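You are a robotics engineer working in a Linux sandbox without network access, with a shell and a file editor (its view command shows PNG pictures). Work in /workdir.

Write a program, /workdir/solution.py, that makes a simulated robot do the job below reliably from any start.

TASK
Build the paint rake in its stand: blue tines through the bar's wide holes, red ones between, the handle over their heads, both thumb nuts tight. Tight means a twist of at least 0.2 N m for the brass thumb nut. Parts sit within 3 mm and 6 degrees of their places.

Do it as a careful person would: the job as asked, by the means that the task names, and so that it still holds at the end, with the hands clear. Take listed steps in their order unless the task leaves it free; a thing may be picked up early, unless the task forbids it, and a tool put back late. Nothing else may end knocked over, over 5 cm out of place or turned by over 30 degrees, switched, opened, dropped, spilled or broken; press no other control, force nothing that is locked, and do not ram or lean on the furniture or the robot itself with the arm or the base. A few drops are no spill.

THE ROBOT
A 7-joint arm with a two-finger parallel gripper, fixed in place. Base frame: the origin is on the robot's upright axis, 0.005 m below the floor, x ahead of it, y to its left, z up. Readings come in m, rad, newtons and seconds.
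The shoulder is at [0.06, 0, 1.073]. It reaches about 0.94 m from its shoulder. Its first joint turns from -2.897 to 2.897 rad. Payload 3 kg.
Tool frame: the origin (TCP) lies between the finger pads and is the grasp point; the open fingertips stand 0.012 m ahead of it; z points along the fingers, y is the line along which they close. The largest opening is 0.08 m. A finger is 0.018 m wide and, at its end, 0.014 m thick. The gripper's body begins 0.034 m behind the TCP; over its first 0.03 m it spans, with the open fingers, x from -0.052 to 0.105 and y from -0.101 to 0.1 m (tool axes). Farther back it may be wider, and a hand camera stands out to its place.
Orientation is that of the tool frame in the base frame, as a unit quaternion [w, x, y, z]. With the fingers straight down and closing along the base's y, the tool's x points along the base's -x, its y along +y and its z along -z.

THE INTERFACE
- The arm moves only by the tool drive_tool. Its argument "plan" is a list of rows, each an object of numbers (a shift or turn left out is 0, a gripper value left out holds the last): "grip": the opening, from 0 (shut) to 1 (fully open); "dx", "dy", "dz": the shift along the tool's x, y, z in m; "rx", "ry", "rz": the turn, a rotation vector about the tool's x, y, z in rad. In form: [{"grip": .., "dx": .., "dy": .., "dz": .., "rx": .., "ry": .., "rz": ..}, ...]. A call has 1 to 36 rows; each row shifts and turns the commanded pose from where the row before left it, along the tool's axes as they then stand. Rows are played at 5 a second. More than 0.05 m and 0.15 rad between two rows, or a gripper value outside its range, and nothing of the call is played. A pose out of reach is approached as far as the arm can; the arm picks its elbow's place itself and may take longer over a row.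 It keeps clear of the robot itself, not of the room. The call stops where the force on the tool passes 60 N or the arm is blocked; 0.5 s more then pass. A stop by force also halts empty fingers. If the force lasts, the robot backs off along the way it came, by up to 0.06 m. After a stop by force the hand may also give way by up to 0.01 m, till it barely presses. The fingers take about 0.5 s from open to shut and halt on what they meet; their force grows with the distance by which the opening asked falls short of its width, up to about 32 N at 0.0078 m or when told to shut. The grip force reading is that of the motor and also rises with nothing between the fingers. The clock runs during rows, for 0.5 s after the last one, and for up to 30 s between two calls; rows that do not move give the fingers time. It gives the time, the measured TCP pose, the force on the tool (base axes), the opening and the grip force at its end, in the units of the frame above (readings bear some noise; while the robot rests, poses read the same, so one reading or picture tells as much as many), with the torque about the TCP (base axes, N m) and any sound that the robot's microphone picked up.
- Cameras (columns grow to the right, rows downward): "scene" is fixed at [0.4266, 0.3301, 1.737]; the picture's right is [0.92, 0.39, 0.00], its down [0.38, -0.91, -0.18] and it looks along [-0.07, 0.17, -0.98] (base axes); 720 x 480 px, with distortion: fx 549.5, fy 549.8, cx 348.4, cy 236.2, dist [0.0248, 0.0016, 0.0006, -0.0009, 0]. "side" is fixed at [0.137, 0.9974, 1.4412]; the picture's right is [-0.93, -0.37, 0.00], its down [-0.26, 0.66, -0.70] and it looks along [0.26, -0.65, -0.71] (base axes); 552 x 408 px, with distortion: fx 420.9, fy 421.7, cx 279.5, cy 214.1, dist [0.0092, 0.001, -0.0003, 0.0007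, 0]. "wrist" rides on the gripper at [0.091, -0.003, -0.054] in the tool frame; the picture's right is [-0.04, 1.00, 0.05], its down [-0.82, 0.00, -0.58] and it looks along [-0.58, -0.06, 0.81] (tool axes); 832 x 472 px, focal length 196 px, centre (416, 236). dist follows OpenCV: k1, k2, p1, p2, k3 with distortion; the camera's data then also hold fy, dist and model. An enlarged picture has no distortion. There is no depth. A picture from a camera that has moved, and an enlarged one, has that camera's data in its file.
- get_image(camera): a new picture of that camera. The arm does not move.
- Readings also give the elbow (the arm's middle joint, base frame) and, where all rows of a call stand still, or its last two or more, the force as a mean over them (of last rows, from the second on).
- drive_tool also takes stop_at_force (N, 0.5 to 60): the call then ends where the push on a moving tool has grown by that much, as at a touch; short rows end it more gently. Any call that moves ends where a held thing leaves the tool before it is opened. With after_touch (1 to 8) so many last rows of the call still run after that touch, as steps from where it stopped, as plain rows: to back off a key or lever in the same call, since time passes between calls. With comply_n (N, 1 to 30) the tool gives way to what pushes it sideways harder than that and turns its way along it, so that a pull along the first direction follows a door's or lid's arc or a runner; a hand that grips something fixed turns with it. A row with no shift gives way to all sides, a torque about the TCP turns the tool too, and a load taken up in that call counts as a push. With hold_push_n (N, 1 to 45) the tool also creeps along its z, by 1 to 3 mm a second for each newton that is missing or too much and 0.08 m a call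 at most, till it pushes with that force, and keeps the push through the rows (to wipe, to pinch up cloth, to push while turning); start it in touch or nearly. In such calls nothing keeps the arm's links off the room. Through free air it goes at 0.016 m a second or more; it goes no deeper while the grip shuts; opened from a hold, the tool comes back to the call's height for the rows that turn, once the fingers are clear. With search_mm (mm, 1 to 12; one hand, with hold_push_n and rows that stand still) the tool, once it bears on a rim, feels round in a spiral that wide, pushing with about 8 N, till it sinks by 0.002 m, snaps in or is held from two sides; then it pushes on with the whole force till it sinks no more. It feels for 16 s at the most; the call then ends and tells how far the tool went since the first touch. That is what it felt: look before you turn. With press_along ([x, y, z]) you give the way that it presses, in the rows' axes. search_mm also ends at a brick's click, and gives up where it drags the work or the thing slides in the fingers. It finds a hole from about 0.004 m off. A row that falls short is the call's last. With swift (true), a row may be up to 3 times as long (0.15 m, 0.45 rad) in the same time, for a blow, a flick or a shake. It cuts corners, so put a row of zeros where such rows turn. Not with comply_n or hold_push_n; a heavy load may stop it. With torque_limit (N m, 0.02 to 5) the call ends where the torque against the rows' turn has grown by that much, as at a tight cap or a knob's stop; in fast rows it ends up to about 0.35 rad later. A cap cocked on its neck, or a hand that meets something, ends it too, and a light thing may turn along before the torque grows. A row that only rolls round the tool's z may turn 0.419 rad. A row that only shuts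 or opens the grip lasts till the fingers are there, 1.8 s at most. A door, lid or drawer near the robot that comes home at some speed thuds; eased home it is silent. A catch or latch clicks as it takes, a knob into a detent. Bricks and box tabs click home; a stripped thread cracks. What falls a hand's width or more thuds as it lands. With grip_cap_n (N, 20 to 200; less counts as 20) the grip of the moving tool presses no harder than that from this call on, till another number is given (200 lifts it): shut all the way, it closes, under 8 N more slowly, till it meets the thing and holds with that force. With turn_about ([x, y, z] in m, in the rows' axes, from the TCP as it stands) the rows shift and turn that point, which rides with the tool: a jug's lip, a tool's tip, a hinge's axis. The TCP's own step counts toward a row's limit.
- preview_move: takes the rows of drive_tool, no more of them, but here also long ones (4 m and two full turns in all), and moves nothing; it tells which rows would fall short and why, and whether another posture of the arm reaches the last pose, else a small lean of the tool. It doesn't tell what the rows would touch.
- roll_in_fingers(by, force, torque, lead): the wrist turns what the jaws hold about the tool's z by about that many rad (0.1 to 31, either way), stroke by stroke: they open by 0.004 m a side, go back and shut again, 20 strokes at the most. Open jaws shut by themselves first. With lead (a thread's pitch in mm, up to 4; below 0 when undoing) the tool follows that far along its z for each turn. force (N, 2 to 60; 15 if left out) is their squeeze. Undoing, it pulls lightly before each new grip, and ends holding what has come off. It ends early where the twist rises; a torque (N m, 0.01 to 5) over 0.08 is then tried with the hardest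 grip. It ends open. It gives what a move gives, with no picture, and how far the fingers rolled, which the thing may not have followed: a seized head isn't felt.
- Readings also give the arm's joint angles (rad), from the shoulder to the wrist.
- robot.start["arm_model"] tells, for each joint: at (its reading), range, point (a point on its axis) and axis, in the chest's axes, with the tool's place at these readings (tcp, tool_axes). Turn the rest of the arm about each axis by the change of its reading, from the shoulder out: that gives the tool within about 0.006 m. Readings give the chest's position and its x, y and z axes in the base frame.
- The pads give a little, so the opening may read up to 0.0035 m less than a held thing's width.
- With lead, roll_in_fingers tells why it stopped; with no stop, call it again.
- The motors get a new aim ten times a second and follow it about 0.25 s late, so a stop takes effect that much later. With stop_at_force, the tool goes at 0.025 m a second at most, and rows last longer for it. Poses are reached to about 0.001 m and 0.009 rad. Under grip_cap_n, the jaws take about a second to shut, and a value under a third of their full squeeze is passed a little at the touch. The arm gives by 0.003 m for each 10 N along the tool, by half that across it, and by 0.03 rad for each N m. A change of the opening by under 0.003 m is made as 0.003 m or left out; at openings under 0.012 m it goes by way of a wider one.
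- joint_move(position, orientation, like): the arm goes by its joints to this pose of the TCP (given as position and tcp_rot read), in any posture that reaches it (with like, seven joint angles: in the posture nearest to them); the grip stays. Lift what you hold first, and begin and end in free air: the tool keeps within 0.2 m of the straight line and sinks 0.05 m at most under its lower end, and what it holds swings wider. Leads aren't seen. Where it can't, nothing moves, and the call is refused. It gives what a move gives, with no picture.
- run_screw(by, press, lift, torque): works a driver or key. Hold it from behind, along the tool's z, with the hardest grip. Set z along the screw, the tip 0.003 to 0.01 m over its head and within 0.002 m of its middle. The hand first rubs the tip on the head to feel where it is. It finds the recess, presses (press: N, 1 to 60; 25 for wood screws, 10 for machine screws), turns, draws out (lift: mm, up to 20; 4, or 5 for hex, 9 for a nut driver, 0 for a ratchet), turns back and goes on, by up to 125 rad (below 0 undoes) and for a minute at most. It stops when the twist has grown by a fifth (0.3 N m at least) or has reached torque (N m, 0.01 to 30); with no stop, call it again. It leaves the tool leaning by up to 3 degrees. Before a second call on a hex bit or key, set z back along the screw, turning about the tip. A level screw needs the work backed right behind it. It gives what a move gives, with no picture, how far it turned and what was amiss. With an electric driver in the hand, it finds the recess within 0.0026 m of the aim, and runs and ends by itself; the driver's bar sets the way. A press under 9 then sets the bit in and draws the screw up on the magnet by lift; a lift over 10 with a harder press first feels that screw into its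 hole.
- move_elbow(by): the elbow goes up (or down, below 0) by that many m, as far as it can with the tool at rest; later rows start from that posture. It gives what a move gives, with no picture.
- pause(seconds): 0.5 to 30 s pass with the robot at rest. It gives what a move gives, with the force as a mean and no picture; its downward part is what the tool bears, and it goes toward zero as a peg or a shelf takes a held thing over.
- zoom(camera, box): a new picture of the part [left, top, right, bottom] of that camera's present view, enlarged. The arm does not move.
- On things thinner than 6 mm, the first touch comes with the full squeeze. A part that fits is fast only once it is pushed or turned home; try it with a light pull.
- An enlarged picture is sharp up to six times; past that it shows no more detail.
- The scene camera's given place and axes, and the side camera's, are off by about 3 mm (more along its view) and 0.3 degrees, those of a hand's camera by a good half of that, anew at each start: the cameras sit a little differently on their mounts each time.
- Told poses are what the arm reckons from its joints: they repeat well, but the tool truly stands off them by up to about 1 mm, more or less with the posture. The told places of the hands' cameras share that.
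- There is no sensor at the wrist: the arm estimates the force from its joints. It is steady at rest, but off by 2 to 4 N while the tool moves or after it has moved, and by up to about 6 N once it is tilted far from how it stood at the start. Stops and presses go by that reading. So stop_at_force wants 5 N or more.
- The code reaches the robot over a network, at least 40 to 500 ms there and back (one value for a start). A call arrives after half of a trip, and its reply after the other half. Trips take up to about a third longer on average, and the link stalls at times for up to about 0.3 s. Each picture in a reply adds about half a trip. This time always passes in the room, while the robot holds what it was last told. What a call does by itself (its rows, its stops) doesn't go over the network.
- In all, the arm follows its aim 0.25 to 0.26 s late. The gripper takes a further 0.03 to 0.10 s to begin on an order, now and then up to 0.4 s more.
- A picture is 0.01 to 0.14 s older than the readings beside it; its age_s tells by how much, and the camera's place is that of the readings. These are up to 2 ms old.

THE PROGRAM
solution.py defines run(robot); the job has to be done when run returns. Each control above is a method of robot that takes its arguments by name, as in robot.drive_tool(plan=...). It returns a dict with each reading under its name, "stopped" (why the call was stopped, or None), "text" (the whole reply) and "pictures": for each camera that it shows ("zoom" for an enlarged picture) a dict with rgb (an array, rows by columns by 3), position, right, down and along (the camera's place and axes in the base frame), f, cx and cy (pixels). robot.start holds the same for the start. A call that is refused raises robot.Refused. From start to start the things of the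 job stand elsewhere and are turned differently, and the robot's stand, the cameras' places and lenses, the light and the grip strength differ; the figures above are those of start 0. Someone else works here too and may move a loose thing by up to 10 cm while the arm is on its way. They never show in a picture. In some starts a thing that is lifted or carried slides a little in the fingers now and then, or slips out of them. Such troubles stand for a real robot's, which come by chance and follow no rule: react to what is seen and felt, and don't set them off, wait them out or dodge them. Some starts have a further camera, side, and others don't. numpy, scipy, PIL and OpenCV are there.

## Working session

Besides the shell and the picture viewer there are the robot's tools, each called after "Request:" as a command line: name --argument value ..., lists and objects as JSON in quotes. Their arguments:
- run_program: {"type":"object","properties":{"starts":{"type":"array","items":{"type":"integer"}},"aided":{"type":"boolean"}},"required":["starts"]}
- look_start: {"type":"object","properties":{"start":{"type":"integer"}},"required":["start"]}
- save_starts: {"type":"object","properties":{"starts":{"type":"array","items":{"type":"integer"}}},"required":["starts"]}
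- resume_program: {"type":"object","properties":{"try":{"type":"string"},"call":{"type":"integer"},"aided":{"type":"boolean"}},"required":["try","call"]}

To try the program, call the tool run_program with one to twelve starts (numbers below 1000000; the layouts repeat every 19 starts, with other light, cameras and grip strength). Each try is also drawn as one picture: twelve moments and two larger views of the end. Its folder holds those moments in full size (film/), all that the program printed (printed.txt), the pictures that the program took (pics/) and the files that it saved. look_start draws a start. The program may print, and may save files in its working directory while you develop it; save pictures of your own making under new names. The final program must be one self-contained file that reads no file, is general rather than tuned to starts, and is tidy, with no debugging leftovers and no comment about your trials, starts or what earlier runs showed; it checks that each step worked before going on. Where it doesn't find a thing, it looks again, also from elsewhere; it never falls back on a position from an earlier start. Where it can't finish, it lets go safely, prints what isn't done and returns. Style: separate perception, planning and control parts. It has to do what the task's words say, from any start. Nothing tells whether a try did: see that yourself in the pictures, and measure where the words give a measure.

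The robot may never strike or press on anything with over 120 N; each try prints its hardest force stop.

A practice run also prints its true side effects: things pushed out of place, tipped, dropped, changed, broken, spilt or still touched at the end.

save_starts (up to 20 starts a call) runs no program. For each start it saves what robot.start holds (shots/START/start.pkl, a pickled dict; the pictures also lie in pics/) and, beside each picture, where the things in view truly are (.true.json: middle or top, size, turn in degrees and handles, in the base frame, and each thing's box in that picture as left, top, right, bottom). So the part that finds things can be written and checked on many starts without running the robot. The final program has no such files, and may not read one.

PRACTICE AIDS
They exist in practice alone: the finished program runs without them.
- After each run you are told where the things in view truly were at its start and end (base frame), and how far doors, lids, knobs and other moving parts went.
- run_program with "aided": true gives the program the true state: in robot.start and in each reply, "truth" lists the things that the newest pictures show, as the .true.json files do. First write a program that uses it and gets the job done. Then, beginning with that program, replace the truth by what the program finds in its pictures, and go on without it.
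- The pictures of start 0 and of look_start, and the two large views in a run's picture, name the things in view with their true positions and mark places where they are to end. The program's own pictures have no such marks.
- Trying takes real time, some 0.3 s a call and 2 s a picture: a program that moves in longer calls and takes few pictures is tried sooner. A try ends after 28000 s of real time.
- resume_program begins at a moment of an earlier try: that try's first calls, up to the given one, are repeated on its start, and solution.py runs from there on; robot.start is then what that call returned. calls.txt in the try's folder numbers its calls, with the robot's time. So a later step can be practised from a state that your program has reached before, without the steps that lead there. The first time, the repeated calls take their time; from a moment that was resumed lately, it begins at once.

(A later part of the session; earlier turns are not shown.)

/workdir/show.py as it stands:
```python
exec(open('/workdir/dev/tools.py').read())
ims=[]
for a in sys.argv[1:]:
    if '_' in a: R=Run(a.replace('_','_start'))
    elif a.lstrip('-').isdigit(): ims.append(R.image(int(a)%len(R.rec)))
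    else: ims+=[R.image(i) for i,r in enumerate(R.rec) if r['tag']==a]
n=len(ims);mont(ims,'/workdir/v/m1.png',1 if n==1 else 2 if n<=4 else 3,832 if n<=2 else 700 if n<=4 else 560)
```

```bash
cd /workdir; grep -vE "^   moved|^  truth|^sighting" runs/008_start3/log.txt | grep -E "^[^ ]|STOP|roll_|^  File|^    " | cut -c1-260 | awk 'NR<32 || NR>68'
```

```text
bar [pic 2 rec 0] <bar [344.72 418.66 792.85] yaw 136.58 tilt 0.0 sup 0.88>
calibrated [-1.7  -0.77  0.21] [1.03 0.71 0.86] <bar [345.68 417.57 792.16] yaw 136.51 tilt 0.6 sup 0.86> [109.77 109.77 106.46]
survey [pic 1 rec 8] <bar [345.68 417.57 792.16] yaw 136.51 tilt 0.6 sup 0.86> <stand [462.48 527.82 792.16] yaw 148.81 tilt 0.0 sup 0.74> <handle [638.88 190.09 792.16] yaw 144.89 tilt 0.0 sup 0.81> <block [248.79 671.7  792.16] yaw 133.81 tilt 0.0 sup 0.92> 
located stand [pic 10 rec 9] <stand [463.75 527.34 791.98] yaw 148.79 tilt 0.0 sup 0.65>
located bar [pic 11 rec 10] <bar [345.67 417.72 792.23] yaw 136.51 tilt 0.0 sup 0.97>
before grasp [pic 12 rec 11] <bar [345.67 417.72 792.23] yaw 136.51 tilt 0.0 sup 0.97> <bar [345.68 417.61 792.42] yaw 136.52 tilt 0.0 sup 1.00>
in hand bar [pic 13 rec 12] <bar [464.39 527.17 879.89] yaw 148.44 tilt 0.2 sup 1.00> [20.4   0.17 13.68] [20.92  0.09 13.64] [-0.34  3.29  1.83]
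stand again [pic 13 rec 13] <stand [463.75 527.34 791.98] yaw 148.79 tilt 0.0 sup 0.65> <stand [463.75 527.34 791.98] yaw 148.79 tilt 0.0 sup 0.00>
settle 0.41
  #32 drive 18 {'stop_at_force': 7} t 46.30 [446.3 538.7 864.1] F [-0.6, -1.8, 1.7] Mz -0.23 open 32.80 32.50 q [ 0.2   1.76 -1.55] STOP stopped in row 18: the force on the tool changed by as much as was asked; the commanded pose now lies on the row's line, as
bar down [ 0.45  0.61 -0.14]
bar seated [pic 14 rec 14] <bar [463.66 528.18 850.77] yaw 148.83 tilt 0.2 sup 0.99> [ 0.52 -0.68  0.24]
located block [pic 15 rec 15] <block [249.72 671.71 791.66] yaw 133.34 tilt 0.0 sup 1.00>
stock [pic 16 rec 16] <head [297.42 656.36 844.89] yaw 133.34 tilt 0.0 sup 0.00> <head [262.29 623.21 844.89] yaw 133.34 tilt 0.0 sup 0.00> <head [267.28 688.29 844.89] yaw 133.34 tilt 0.0 sup 0.00> <head [232.16 655.14 844.89] yaw 133.34 tilt 0.0 sup 0.00> <h
head [pic 17 rec 17] <head [232.16 655.14 844.89] yaw 133.34 tilt 0.0 sup 0.00> <head [232.57 654.76 844.78] yaw 133.34 tilt 0.0 sup 0.83>
in hand blue [pic 18 rec 18] <blue [397.22 567.99 919.16] yaw 148.61 tilt 1.6 sup 0.88> [ 0.    0.   13.82] [-0.25 -0.01 14.65] [  0.35 -26.07   0.  ]
tip [-1.47 -0.03 61.48] [ 0.    0.   60.66]
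hole [pic 18 rec 19] <bar [463.96 527.94 850.82] yaw 148.82 tilt 0.2 sup 1.00> [ 0.31 -0.23  0.05]
settle 0.30
tine down [-0.11 -0.07 -1.2 ]
tine set [pic 19 rec 20] <head [398.21 567.67 865.78] yaw 148.82 tilt 0.2 sup 0.00> blue
head [pic 20 rec 21] <head [297.42 656.36 844.89] yaw 133.34 tilt 0.0 sup 0.00> <head [298.49 656.23 844.77] yaw 133.34 tilt 0.0 sup 0.82>
in hand red [pic 21 rec 22] <red [422.92 552.78 920.21] yaw 148.73 tilt 1.7 sup 0.76> [ 0.    0.   13.73] [-1.26 -0.04 14.36] [ 2.31 32.39  0.  ]
tip [ 0.25 -0.14 61.18] [ 0.    0.   60.58]
hole [pic 21 rec 23] <bar [463.97 528.03 850.72] yaw 148.86 tilt 0.2 sup 0.80> [-0.01  0.06 -0.1 ]
settle 0.24
tine down [ 0.21  0.88 -0.99]
tine set [pic 22 rec 24] <head [424.49 551.82 865.66] yaw 148.86 tilt 0.2 sup 0.00> red
head [pic 23 rec 25] <head [262.29 623.21 844.89] yaw 133.34 tilt 0.0 sup 0.00> <head [262.9  622.83 844.79] yaw 133.34 tilt 0.0 sup 0.84>
in hand red [pic 24 rec 26] <red [449.71 536.7  919.47] yaw 148.89 tilt 0.5 sup 0.80> [ 0.    0.   14.51] [-1.05  0.04 15.44] [-1.31 13.08  0.  ]
tip [-0.44  0.1  62.27] [ 0.    0.   61.35]
before grasp [pic 42 rec 49] <nut [642.17 330.64 789.79] yaw 0.00 tilt 0.0 sup 0.80> <nut [643.62 332.16 789.36] yaw 0.00 tilt 0.0 sup 0.74>
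in hand nut [pic 43 rec 50] <nut [557.66 474.21 928.42] yaw 58.77 tilt 0.2 sup 0.79> [ 0.    0.   14.91] [-1.79  0.05 13.96] [-1.59  3.4   0.  ]
stud [pic 43 rec 51] <part [463.09 528.75 850.71] yaw 148.82 tilt 0.2 sup 0.00> <handle [463.   529.58 877.56] yaw 148.86 tilt 0.5 sup 0.84>
settle 0.32
nut down [ 0.17  0.36 -8.64]
  #147 roll_ 0 {'by': 25, 'lead': 1.0, 'force': 15, 'torque': 0.3} t 278.30 [555.9 470.7 906.5] F [0.1, 0.1, 1.5] Mz -0.21 open 43.70 0.10 q [-0.27  1.66  2.07] fingers rolled: 18.151 strokes: 7
rolled [ -1.03  -1.04 -10.14]
nut [pic 44 rec 52]
  #149 roll_ 0 {'by': 25, 'lead': 1.0, 'force': 15, 'torque': 0.3} t 338.10 [556.2 470.4 904.4] F [0.2, -0.8, 1.4] Mz -0.14 open 43.50 0.10 q [-0.28  1.66  2.07] fingers rolled: 15.708 strokes: 6
rolled [ -0.73  -1.34 -12.24]
nut [pic 45 rec 53]
  #151 roll_ 0 {'by': 25, 'lead': 1.0, 'force': 15, 'torque': 0.3} t 399.00 [556.6 470.3 903.2] F [-1.0, -0.4, -1.8] Mz -0.21 open 43.30 0.00 q [-0.29  1.67  2.07] fingers rolled: 15.708 strokes: 6
rolled [ -0.33  -1.44 -13.44]
nut [pic 46 rec 54]
located nut [pic 47 rec 55] <nut [671.86 261.63 790.3 ] yaw 0.00 tilt 0.0 sup 0.83>
before grasp [pic 48 rec 56] <nut [671.86 261.63 790.3 ] yaw 0.00 tilt 0.0 sup 0.83> <nut [673.16 264.   789.29] yaw 0.00 tilt 0.0 sup 0.77>
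in hand nut [pic 49 rec 57] <nut [370.27 587.66 928.24] yaw 58.95 tilt 0.4 sup 0.80> [ 0.   0.  14.7] [-2.12 -0.03 14.  ] [ 2.2   9.22 -0.  ]
stud [pic 49 rec 58] <part [463.09 528.75 850.71] yaw 148.82 tilt 0.2 sup 0.00> <handle [463.   529.58 877.56] yaw 148.86 tilt 0.5 sup 0.84>
settle 0.41
settle 0.28
  #165 drive 14 {'stop_at_force': 7} t 420.20 [369.  585.4 923.9] F [0.3, -1.6, 3.6] Mz -0.14 open 27.50 33.40 q [0.16 1.75 0.11] STOP stopped in row 5: the force on the tool changed by as much as was asked; the commanded pose now lies on the row's line, as fa
nut down [-0.1   0.    7.31]
  #166 roll_ 0 {'by': 25, 'lead': 1.0, 'force': 15, 'torque': 0.3} t 441.40 [363.5 583.4 923.3] F [0.9, 0.5, 3.1] Mz -0.07 open 0.70 0.10 q [ 0.43  1.77 -1.16] STOP the grip shut on nothing heard: thud fingers rolled: 1.745 strokes: 2 stopped: the grip shut on
rolled [-5.6  -2.    6.71]
nut [pic 50 rec 59]
  #168 roll_ 0 {'by': 25, 'lead': 1.0, 'force': 15, 'torque': 0.3} t 443.60 [363.5 583.4 923.3] F [0.8, 0.4, 3.1] Mz -0.06 open 0.70 0.10 q [ 0.43  1.77 -1.16] STOP the jaws are shut, and hold nothing fingers rolled: 0.0 strokes: 0 stopped: the jaws are shut, 
rolled [-5.6  -2.    6.71]
nut [pic 51 rec 60]
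  #170 roll_ 0 {'by': 25, 'lead': 1.0, 'force': 15, 'torque': 0.3} t 445.80 [363.5 583.4 923.3] F [0.9, 0.5, 3.0] Mz -0.06 open 0.70 0.10 q [ 0.43  1.77 -1.16] STOP the jaws are shut, and hold nothing fingers rolled: 0.0 strokes: 0 stopped: the jaws are shut, 
rolled [-5.6  -2.    6.71]
nut [pic 52 rec 61]
  #172 roll_ 0 {'by': 25, 'lead': 1.0, 'force': 15, 'torque': 0.3} t 447.90 [363.5 583.4 923.3] F [0.9, 0.5, 3.0] Mz -0.06 open 0.70 0.20 q [ 0.43  1.77 -1.16] STOP the jaws are shut, and hold nothing fingers rolled: 0.0 strokes: 0 stopped: the jaws are shut, 
rolled [-5.6  -2.    6.71]
nut [pic 53 rec 62]
  #174 roll_ 0 {'by': 25, 'lead': 1.0, 'force': 15, 'torque': 0.3} t 450.10 [363.5 583.4 923.3] F [0.9, 0.4, 2.9] Mz -0.06 open 0.70 0.00 q [ 0.43  1.77 -1.16] STOP the jaws are shut, and hold nothing fingers rolled: 0.0 strokes: 0 stopped: the jaws are shut, 
rolled [-5.6  -2.    6.71]
nut [pic 54 rec 63]
END real 414.72 pics 55
```

```bash
cd /workdir && L=runs/008_start3/log.txt; grep -m1 STOP $L; grep -E "^tine down|^tip" $L | tr '\n' ' '; echo; sed -n '/^bar with/,/^located nut/p' $L | grep -v moved | cut -c1-250; grep -A4 -E "^in hand nut" $L | grep -v moved| cut -c1-200 | head -3;  grep truth $L | tail -9 | cut -c1-330; python3 show.py 008_3 22 43 44 45 46 47 48 49 51 52 54 58
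```

```text
  #32 drive 18 {'stop_at_force': 7} t 46.30 [446.3 538.7 864.1] F [-0.6, -1.8, 1.7] Mz -0.23 open 32.80 32.50 q [ 0.2   1.76 -1.55] STOP stopped in row 18: the force on the tool changed by as much as was asked; the commanded pose now lies on the row's line, as far along as the tool got stopped in row 18: the force on the tool changed by as much as was asked; the commanded pose now lies on the row's line, as far along as the tool got
tip [-1.47 -0.03 61.48] [ 0.    0.   60.66] tine down [-0.11 -0.07 -1.2 ] tip [ 0.25 -0.14 61.18] [ 0.    0.   60.58] tine down [ 0.21  0.88 -0.99] tip [-0.44  0.1  62.27] [ 0.    0.   61.35] tine down [ 0.24  0.2  -0.18] tip [-1.56  0.03 61.5 ] [ 0.    0.   61.57] tine down [-0.07 -0.22 -0.19] tip [ 0.78 -0.23 60.61] [ 0.    0.   59.77] tine down [ 0.08 -0.35 -0.74] tip [-1.81 -0.53 61.25] [ 0.    0.   60.51] tine down [ 0.08  0.1  -1.53] 
bar with tines [pic 35 rec 41] <bar [463.09 528.75 850.71] yaw 148.82 tilt 0.2 sup 0.94>
  #120 drive 12  t 173.50 [659.2 219.1 957.5] F [-0.2, -0.4, -0.4] Mz -0.16 open 79.60 0.10 q [-0.24  1.84 -0.69]
located handle [pic 36 rec 42] <handle [639.56 187.87 791.68] yaw 144.83 tilt 0.0 sup 0.91>
  #122 drive 16  t 177.80 [660.2 173.4 858.5] F [-0.4, -2.8, 1.7] Mz -0.09 open 36.40 0.10 q [-0.04  1.93 -2.26]
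before grasp [pic 37 rec 43] <handle [639.56 187.87 791.68] yaw 144.83 tilt 0.0 sup 0.91> <handle [639.38 187.96 791.45] yaw 144.83 tilt 0.0 sup 0.99>
  #124 drive 9 {'stop_at_force': 7} t 180.20 [660.7 173.4 824.1] F [0.0, -0.8, 1.9] Mz -0.02 open 36.40 0.10 q [-0.03  1.92 -2.25]
  #125 drive 1  t 181.20 [660.8 173.3 824. ] F [-0.2, -0.6, 1.7] Mz -0.04 open 19.70 32.80 q [-0.03  1.92 -2.26]
  #126 drive 8  t 183.30 [660.4 173.8 948.6] F [0.3, -1.0, -0.7] Mz -0.14 open 19.70 32.90 q [-0.05  1.91 -2.26]
  truth ('rake handle', (0.639, 0.188, 0.938), -35.0, 0)
  #127 drive 11  t 186.10 [462.4 477.4 946.4] F [0.6, -1.4, -2.3] Mz -0.09 open 19.70 33.20 q [ 0.14  1.91 -1.69]
  truth ('rake handle', (0.441, 0.491, 0.936), -31.0, 0)
in hand handle [pic 38 rec 44] <handle [440.61 490.7  914.28] yaw 148.92 tilt 0.6 sup 0.89> [-25.9    0.18  32.2 ] [-24.94   0.    32.27] [ 0.38 -1.49 -6.01]
bar again [pic 38 rec 45] <bar [463.09 528.75 850.71] yaw 148.82 tilt 0.2 sup 0.94> <bar [463.13 528.62 850.87] yaw 148.77 tilt 0.2 sup 0.91>
  #129 drive 4  t 187.60 [483.9 516.  937. ] F [1.4, -0.7, 0.4] Mz -0.04 open 19.70 32.70 q [ 0.14  1.72 -1.66]
  truth ('rake handle', (0.462, 0.529, 0.927), -31.0, 0)
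settle 0.37
in hand handle [pic 39 rec 46] <handle [461.98 529.18 904.45] yaw 148.89 tilt 0.3 sup 1.00> [-24.94   0.    32.27] [-25.1   -0.01  32.64] [0.49 8.   0.02]
  #131 drive 31 {'stop_at_force': 7} t 194.70 [484.5 516.4 909.7] F [0.1, -1.0, 1.8] Mz 0.00 open 19.70 32.70 q [ 0.14  1.73 -1.66] STOP stopped in row 31: the force on the tool changed by as much as was asked; the commanded pose now lies on the row'
  truth ('broad blue tine', (0.397, 0.568, 0.848), -36.0, 0) ('fine red tine', (0.503, 0.504, 0.848), -44.0, 0) ('rake handle', (0.463, 0.529, 0.899), -31.0, 0)
handle down [ 0.32  0.68 -1.09]
  #132 drive 1  t 195.70 [484.5 516.4 909.6] F [0.1, -0.8, 1.3] Mz -0.01 open 35.70 0.00 q [ 0.14  1.73 -1.66]
  #133 drive 4  t 197.00 [484.5 515.5 949.9] F [0.3, -0.3, -0.4] Mz -0.18 open 35.70 0.10 q [ 0.15  1.71 -1.66]
  #134 drive 13  t 200.20 [490.7 574.4 969. ] F [0.0, -0.3, 1.0] Mz -0.17 open 80.10 0.10 q [-0.07  1.43 -0.12]
handle seated [pic 40 rec 47] <handle [463.   529.58 877.56] yaw 148.86 tilt 0.5 sup 0.84> [ 0.52 -0.77 -0.84]
  #136 drive 9  t 202.70 [671.7 349.1 956.9] F [-1.6, -1.4, 1.0] Mz -0.05 open 80.10 0.10 q [-0.24  1.52 -0.08]
located nut [pic 41 rec 48] <nut [642.17 330.64 789.79] yaw 0.00 tilt 0.0 sup 0.80>
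in hand nut [pic 43 rec 50] <nut [557.66 474.21 928.42] yaw 58.77 tilt 0.2 sup 0.79> [ 0.    0.   14.91] [-1.79  0.05 13.96] [-1.59  3.4   0.  ]
stud [pic 43 rec 51] <part [463.09 528.75 850.71] yaw 148.82 tilt 0.2 sup 0.00> <handle [463.   529.58 877.56] yaw 148.86 tilt 0.5 sup 0.84>
  #145 drive 2  t 214.10 [556.7 471.9 919.8] F [1.5, -1.1, 0.2] Mz -0.24 open 27.50 32.70 q [-0.13  1.64 -0.32]
  truth ('brass thumb nut', (0.557, 0.472, 0.903), -82.0, 0)
  truth ('brass thumb nut', (0.556, 0.47, 0.896), -43.0, 0) ('broad blue tine', (0.528, 0.488, 0.848), 167.0, 0) ('fine red tine', (0.424, 0.552, 0.848), -37.0, 0) ('fine red tine', (0.45, 0.536, 0.848), 125.0, 0) ('fine red tine', (0.476, 0.519, 0.848), -20.0, 0) ('fine red tine', (0.501, 0.503, 0.848), -45.0, 0) ('rake bar', (
  truth ('brass thumb nut', (0.558, 0.47, 0.894), 138.0, 0) ('broad blue tine', (0.53, 0.487, 0.848), 168.0, 0) ('fine red tine', (0.424, 0.551, 0.848), -37.0, 0) ('fine red tine', (0.451, 0.535, 0.848), 125.0, 0) ('fine red tine', (0.477, 0.518, 0.848), -20.0, 0) ('fine red tine', (0.503, 0.502, 0.848), -44.0, 0) ('rake bar', (
  truth ('brass thumb nut', (0.557, 0.469, 0.891), -41.0, 0) ('broad blue tine', (0.398, 0.566, 0.848), -41.0, 0) ('broad blue tine', (0.529, 0.487, 0.848), 167.0, 0) ('fine red tine', (0.424, 0.55, 0.848), -38.0, 0) ('fine red tine', (0.45, 0.534, 0.848), 124.0, 0) ('rake bar', (0.464, 0.526, 0.876), -31.0, 0) ('rake handle', (
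  truth ('brass thumb nut', (0.672, 0.262, 0.949), 69.0, 0)
  truth ('brass thumb nut', (0.369, 0.585, 0.937), 69.0, 0)
  truth ('brass thumb nut', (0.369, 0.586, 0.918), 69.0, 0) ('brass thumb nut', (0.558, 0.469, 0.891), -41.0, 0) ('broad blue tine', (0.399, 0.566, 0.848), -44.0, 0) ('broad blue tine', (0.529, 0.487, 0.848), 167.0, 1) ('fine red tine', (0.425, 0.55, 0.848), -38.0, 0) ('fine red tine', (0.451, 0.535, 0.848), 124.0, 0) ('fine red
  truth ('brass thumb nut', (0.369, 0.586, 0.919), 70.0, 1)
  truth ('brass thumb nut', (0.209, 0.498, 0.8), -139.0, 180) ('brass thumb nut', (0.557, 0.471, 0.891), -41.0, 0) ('broad blue tine', (0.397, 0.568, 0.848), -44.0, 0) ('broad blue tine', (0.528, 0.489, 0.848), 170.0, 0) ('fine red tine', (0.424, 0.552, 0.848), -42.0, 0) ('fine red tine', (0.45, 0.536, 0.848), 124.0, 0) ('fine r
```

View /workdir/v/m1.png

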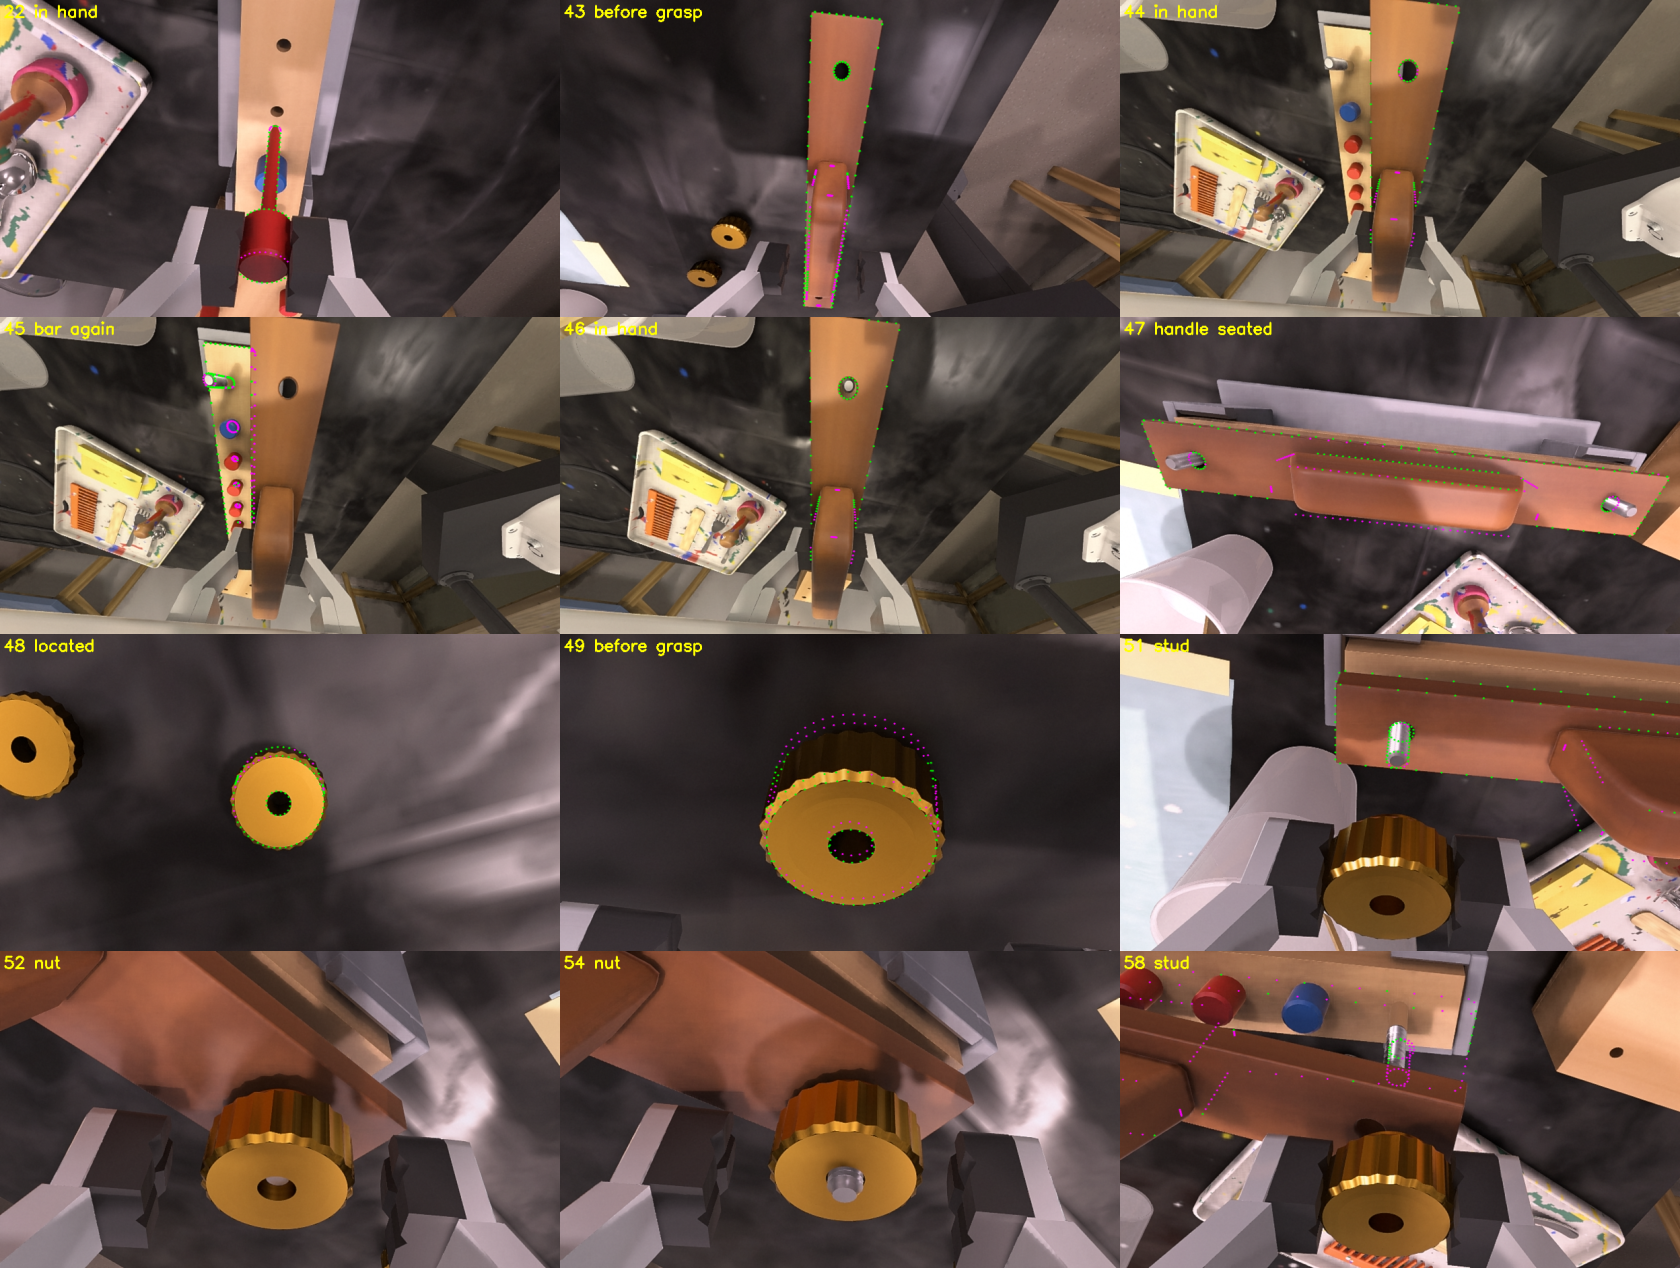

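```bash
cd /workdir && wc -l src/*.py dev/*.py && cat src/10_geometry.py src/20_shapes.py
```

```text
   80 src/10_geometry.py
  171 src/20_shapes.py
  170 src/30_fit.py
  168 src/40_detect.py
   39 src/45_measure.py
  135 src/50_planning.py
  102 src/60_control.py
  216 src/70_job.py
   61 dev/ba.py
   59 dev/base.py
   19 dev/col.py
   17 dev/det.py
   32 dev/e1.py
   33 dev/e2.py
   48 dev/e3.py
   41 dev/geo.py
   10 dev/reach.py
   45 dev/tools.py
   55 dev/tracer.py
 1501 total
"""Builds the paint rake in its stand: bar, six tines, handle, two thumb nuts.

Perception fits solid models of the parts to the pictures, planning turns the
parts' poses into poses of the tool, and control moves the arm and checks every
step by sight and by touch.  All lengths in this file are millimetres; the class
Robot converts them.
"""
from dataclasses import dataclass, field, replace

import cv2
import numpy as np
from scipy.fft import fft2, ifft2
from scipy.ndimage import gaussian_filter1d
from scipy.spatial.transform import Rotation

# =============================================================================
# Geometry
# =============================================================================

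X, Y, Z = np.eye(3)


def turn(vector):
    """Rotation matrix of a rotation vector."""
    return cv2.Rodrigues(np.asarray(vector, float))[0]


def turn_vector(matrix):
    return Rotation.from_matrix(matrix).as_rotvec()


def unit(v):
    return v / np.maximum(np.linalg.norm(v, axis=-1, keepdims=True), 1e-12)


def length(v):
    return float(np.linalg.norm(v))


def wrap(angle, period=2 * np.pi):
    return (angle + period / 2) % period - period / 2


@dataclass(frozen=True)
class Pose:
    R: np.ndarray = field(default_factory=lambda: np.eye(3))
    p: np.ndarray = field(default_factory=lambda: np.zeros(3))

    def __matmul__(self, other):
        return Pose(self.R @ other.R, self.R @ other.p + self.p)

    def __call__(self, points):
        return np.asarray(points, float) @ self.R.T + self.p

    def inverse(self):
        return Pose(self.R.T, -self.R.T @ self.p)

    def shifted(self, by):
        return Pose(self.R, self.p + by)

    def at_height(self, z):
        return Pose(self.R, np.array([self.p[0], self.p[1], z]))

    def nudged(self, step):
        """Shifted by step[:3] and turned by step[3:6] in its own axes."""
        return self @ Pose(turn(step[3:6]), np.asarray(step[:3], float))

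    @property
    def yaw(self):
        return float(np.arctan2(self.R[1, 0], self.R[0, 0]))

    @property
    def tilt(self):
        return float(np.arccos(np.clip(self.R[2, 2], -1, 1)))


def upright(position, yaw):
    return Pose(turn(Z * yaw), np.array(position, float))


# =============================================================================
# Perception: models of the parts
# =============================================================================

class Box:
    """A solid block.  Its outline leaves out `margin` at each end of an edge."""

    def __init__(self, xs, ys, zs, weight=1.0, margin=1.5):
        self.low, self.high = np.sort(np.array([xs, ys, zs], float)).T
        self.weight = weight
        points, tangents = [], []
        for axis in range(3):
            span = self.high[axis] - self.low[axis]
            count = int(np.clip(span / 3, 2, 30))
            along = np.linspace(self.low[axis] + margin, self.high[axis] - margin, count)
            for corner in self.corners():
                if corner[axis] == self.low[axis]:
                    edge = np.tile(corner, (count, 1))
                    edge[:, axis] = along
                    points.append(edge)
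                    tangents.append(np.tile(np.eye(3)[axis], (count, 1)))
        self.edges = np.vstack(points), np.vstack(tangents)

    def corners(self):
        return np.array(np.meshgrid(*zip(self.low, self.high))).reshape(3, -1).T

    def outline(self, eye):
        return self.edges

    def hides(self, points, eye):
        enter, leave = slab(points, eye - points, self.low + 0.05, self.high - 0.05)
        return np.maximum(enter.max(1), 0) < np.minimum(leave.min(1), 1)


class Cylinder:
    """A solid upright cylinder with bevelled rims."""

    def __init__(self, x, radius, zs, weight=1.0, bevel=0.0):
        self.centre, self.radius, self.zs = X * x, radius, zs
        self.weight, self.bevel = weight, bevel

    def corners(self):
        r, x = self.radius, self.centre[0]
        return np.array(np.meshgrid((x - r, x + r), (-r, r), self.zs)).reshape(3, -1).T

    def outline(self, eye):
        low, high = self.zs
        parts = [circle(self.centre + Z * z, self.radius - self.bevel) for z in self.zs]
        towards = (eye - self.centre)[:2]
        spread = np.arccos(min(self.radius / length(towards), 1.0))
        heights = np.linspace(low + 1.5, high - 1.5, int(np.clip((high - low) / 1.5, 2, 16)))
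        for angle in np.arctan2(towards[1], towards[0]) + np.array([-spread, spread]):
            foot = self.centre + self.radius * np.array([np.cos(angle), np.sin(angle), 0])
            parts.append((foot + np.outer(heights, Z), np.tile(Z, (len(heights), 1))))
        return tuple(np.vstack(column) for column in zip(*parts))

    def hides(self, points, eye):
        start, ray = points - self.centre, eye - points
        a = (ray[:, :2] ** 2).sum(1) + 1e-9
        b = (start[:, :2] * ray[:, :2]).sum(1)
        c = (start[:, :2] ** 2).sum(1) - (self.radius - self.bevel - 0.05) ** 2
        root = np.sqrt(np.maximum(b * b - a * c, 0))
        enter, leave = slab(start[:, 2], ray[:, 2], self.zs[0] + 0.05, self.zs[1] - 0.05)
        enter, leave = np.maximum(enter, (-b - root) / a), np.minimum(leave, (-b + root) / a)
        return np.maximum(enter, 0) < np.minimum(leave, 1)


class Hole:
    """The rim of a hole in a level face."""

    def __init__(self, x, radius, z, weight=1.5):
        self.rim, self.weight = circle(np.array([x, 0, z], float), radius), weight

    def corners(self):
        return self.rim[0][:1]

    def outline(self, eye):
        return self.rim

    def hides(self, points, eye):
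        return np.zeros(len(points), bool)


def slab(start, ray, low, high):
    """Where rays enter and leave the space between two planes."""
    ray = np.where(np.abs(ray) < 1e-9, 1e-9, ray)
    first, second = (low - start) / ray, (high - start) / ray
    return np.minimum(first, second), np.maximum(first, second)


def circle(centre, radius):
    angles = np.linspace(0, 2 * np.pi, int(np.clip(5 * radius, 16, 48)), endpoint=False)
    spokes = np.column_stack([np.cos(angles), np.sin(angles), 0 * angles])
    return centre + radius * spokes, np.cross(Z, spokes)


# The kit's proportions.  Its true size, across and in height, is measured.
HOLE_XS = (-70, -42, -14, 14, 42, 70)
STUD_XS = (-100, 100)
BAR_TOP, STUD_TOP = 14, 47.1
FOOT_TOP, SEAT, STAND_TOP = 8, 55, 64
PLATE_TOP, GRIP_TOP = 8, 40
HEAD_RADIUS, HEAD_TOP, SHAFT = 6.5, 12, 44
NUT_RADIUS, NUT_TOP = 13, 14
BLOCK_TOP = 50

SHAPES = {
    "bar": [Box((-120, 120), (-15, 15), (0, BAR_TOP))]
    + [Cylinder(x, 3, (BAR_TOP, STUD_TOP), weight=0.4) for x in STUD_XS]
    + [Hole(x, 4.35 if abs(x) == 70 else 2.35, BAR_TOP) for x in HOLE_XS],
    "handle": [Box((-120, 120), (-15, 15), (0, PLATE_TOP)),
               Box((-50, 50), (-9, 9), (PLATE_TOP, GRIP_TOP), weight=0.01, margin=8)]
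    + [Hole(x, 3.75, PLATE_TOP) for x in STUD_XS],
    "stand": [Box((-130.7, 130.7), (-34.8, 34.8), (0, FOOT_TOP), margin=3)]
    + [solid for end in (-1, 1) for solid in (
        Box((end * 95, end * 126.5), (-21, 21), (FOOT_TOP, SEAT)),
        Box((end * 121, end * 126.5), (-21, 21), (SEAT, STAND_TOP)),
        Box((end * 95, end * 121), (-21, -17.6), (SEAT, STAND_TOP)),
        Box((end * 95, end * 121), (17.6, 21), (SEAT, STAND_TOP)))],
    "block": [Box((-57.5, 57.5), (-40, 40), (0, BLOCK_TOP))],
    "nut": [Cylinder(0, NUT_RADIUS - 0.3, (0, NUT_TOP), bevel=0.3), Hole(0, 3.3, NUT_TOP)],
    "head": [Cylinder(0, HEAD_RADIUS, (0, HEAD_TOP), bevel=0.1)],
    "red": [Cylinder(0, HEAD_RADIUS, (0, HEAD_TOP), bevel=0.1), Cylinder(0, 2, (4 - SHAFT, 0))],
    "blue": [Cylinder(0, HEAD_RADIUS, (0, HEAD_TOP), bevel=0.1), Cylinder(0, 4, (4 - SHAFT, 0))],
}


@dataclass(frozen=True)
class Part:
    """A model at a pose.  `support` is the share of its outline that the pictures show."""
    shape: list
    pose: Pose
    scale: np.ndarray
    support: float = 0.0

    def at(self, points):
        return self.pose(np.asarray(points, float) * self.scale)

    def local(self, points):
        return self.pose.inverse()(points) / self.scale

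    def corners(self):
        return self.at(np.vstack([solid.corners() for solid in self.shape]))

    def rim(self):
        """Points that span the part's silhouette from any side."""
        return self.at(np.vstack([solid.outline(1000 * X)[0] if isinstance(solid, Cylinder)
                                  else solid.corners() for solid in self.shape]))

    def hides(self, points, eye):
        points, eye = self.local(points), self.local(eye)
        return np.any([solid.hides(points, eye) for solid in self.shape], axis=0)

    def placed(self, pose):
        return replace(self, pose=pose)

    def nudged(self, step):
        """step: a shift, a turn, and the growth across and in height."""
        return replace(self, pose=self.pose.nudged(step), scale=self.scale * (1 + step[[6, 6, 7]]))


def hand_model(tool, opening):
    """The gripper, as far as it gets in the way of a camera."""
    half = opening / 2
    shape = [Box((-52, 45), (-101, 101), (-150, -33))]
    for side in (-1, 1):
        shape.append(Box((-10, 10), (side * (half - 0.5), side * (half + 16)), (-12, 13)))
        shape.append(Box((-12, 12), (side * (half + 6), side * (half + 33)), (-34, -6)))
    return Part(shape, tool, np.ones(3))
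```

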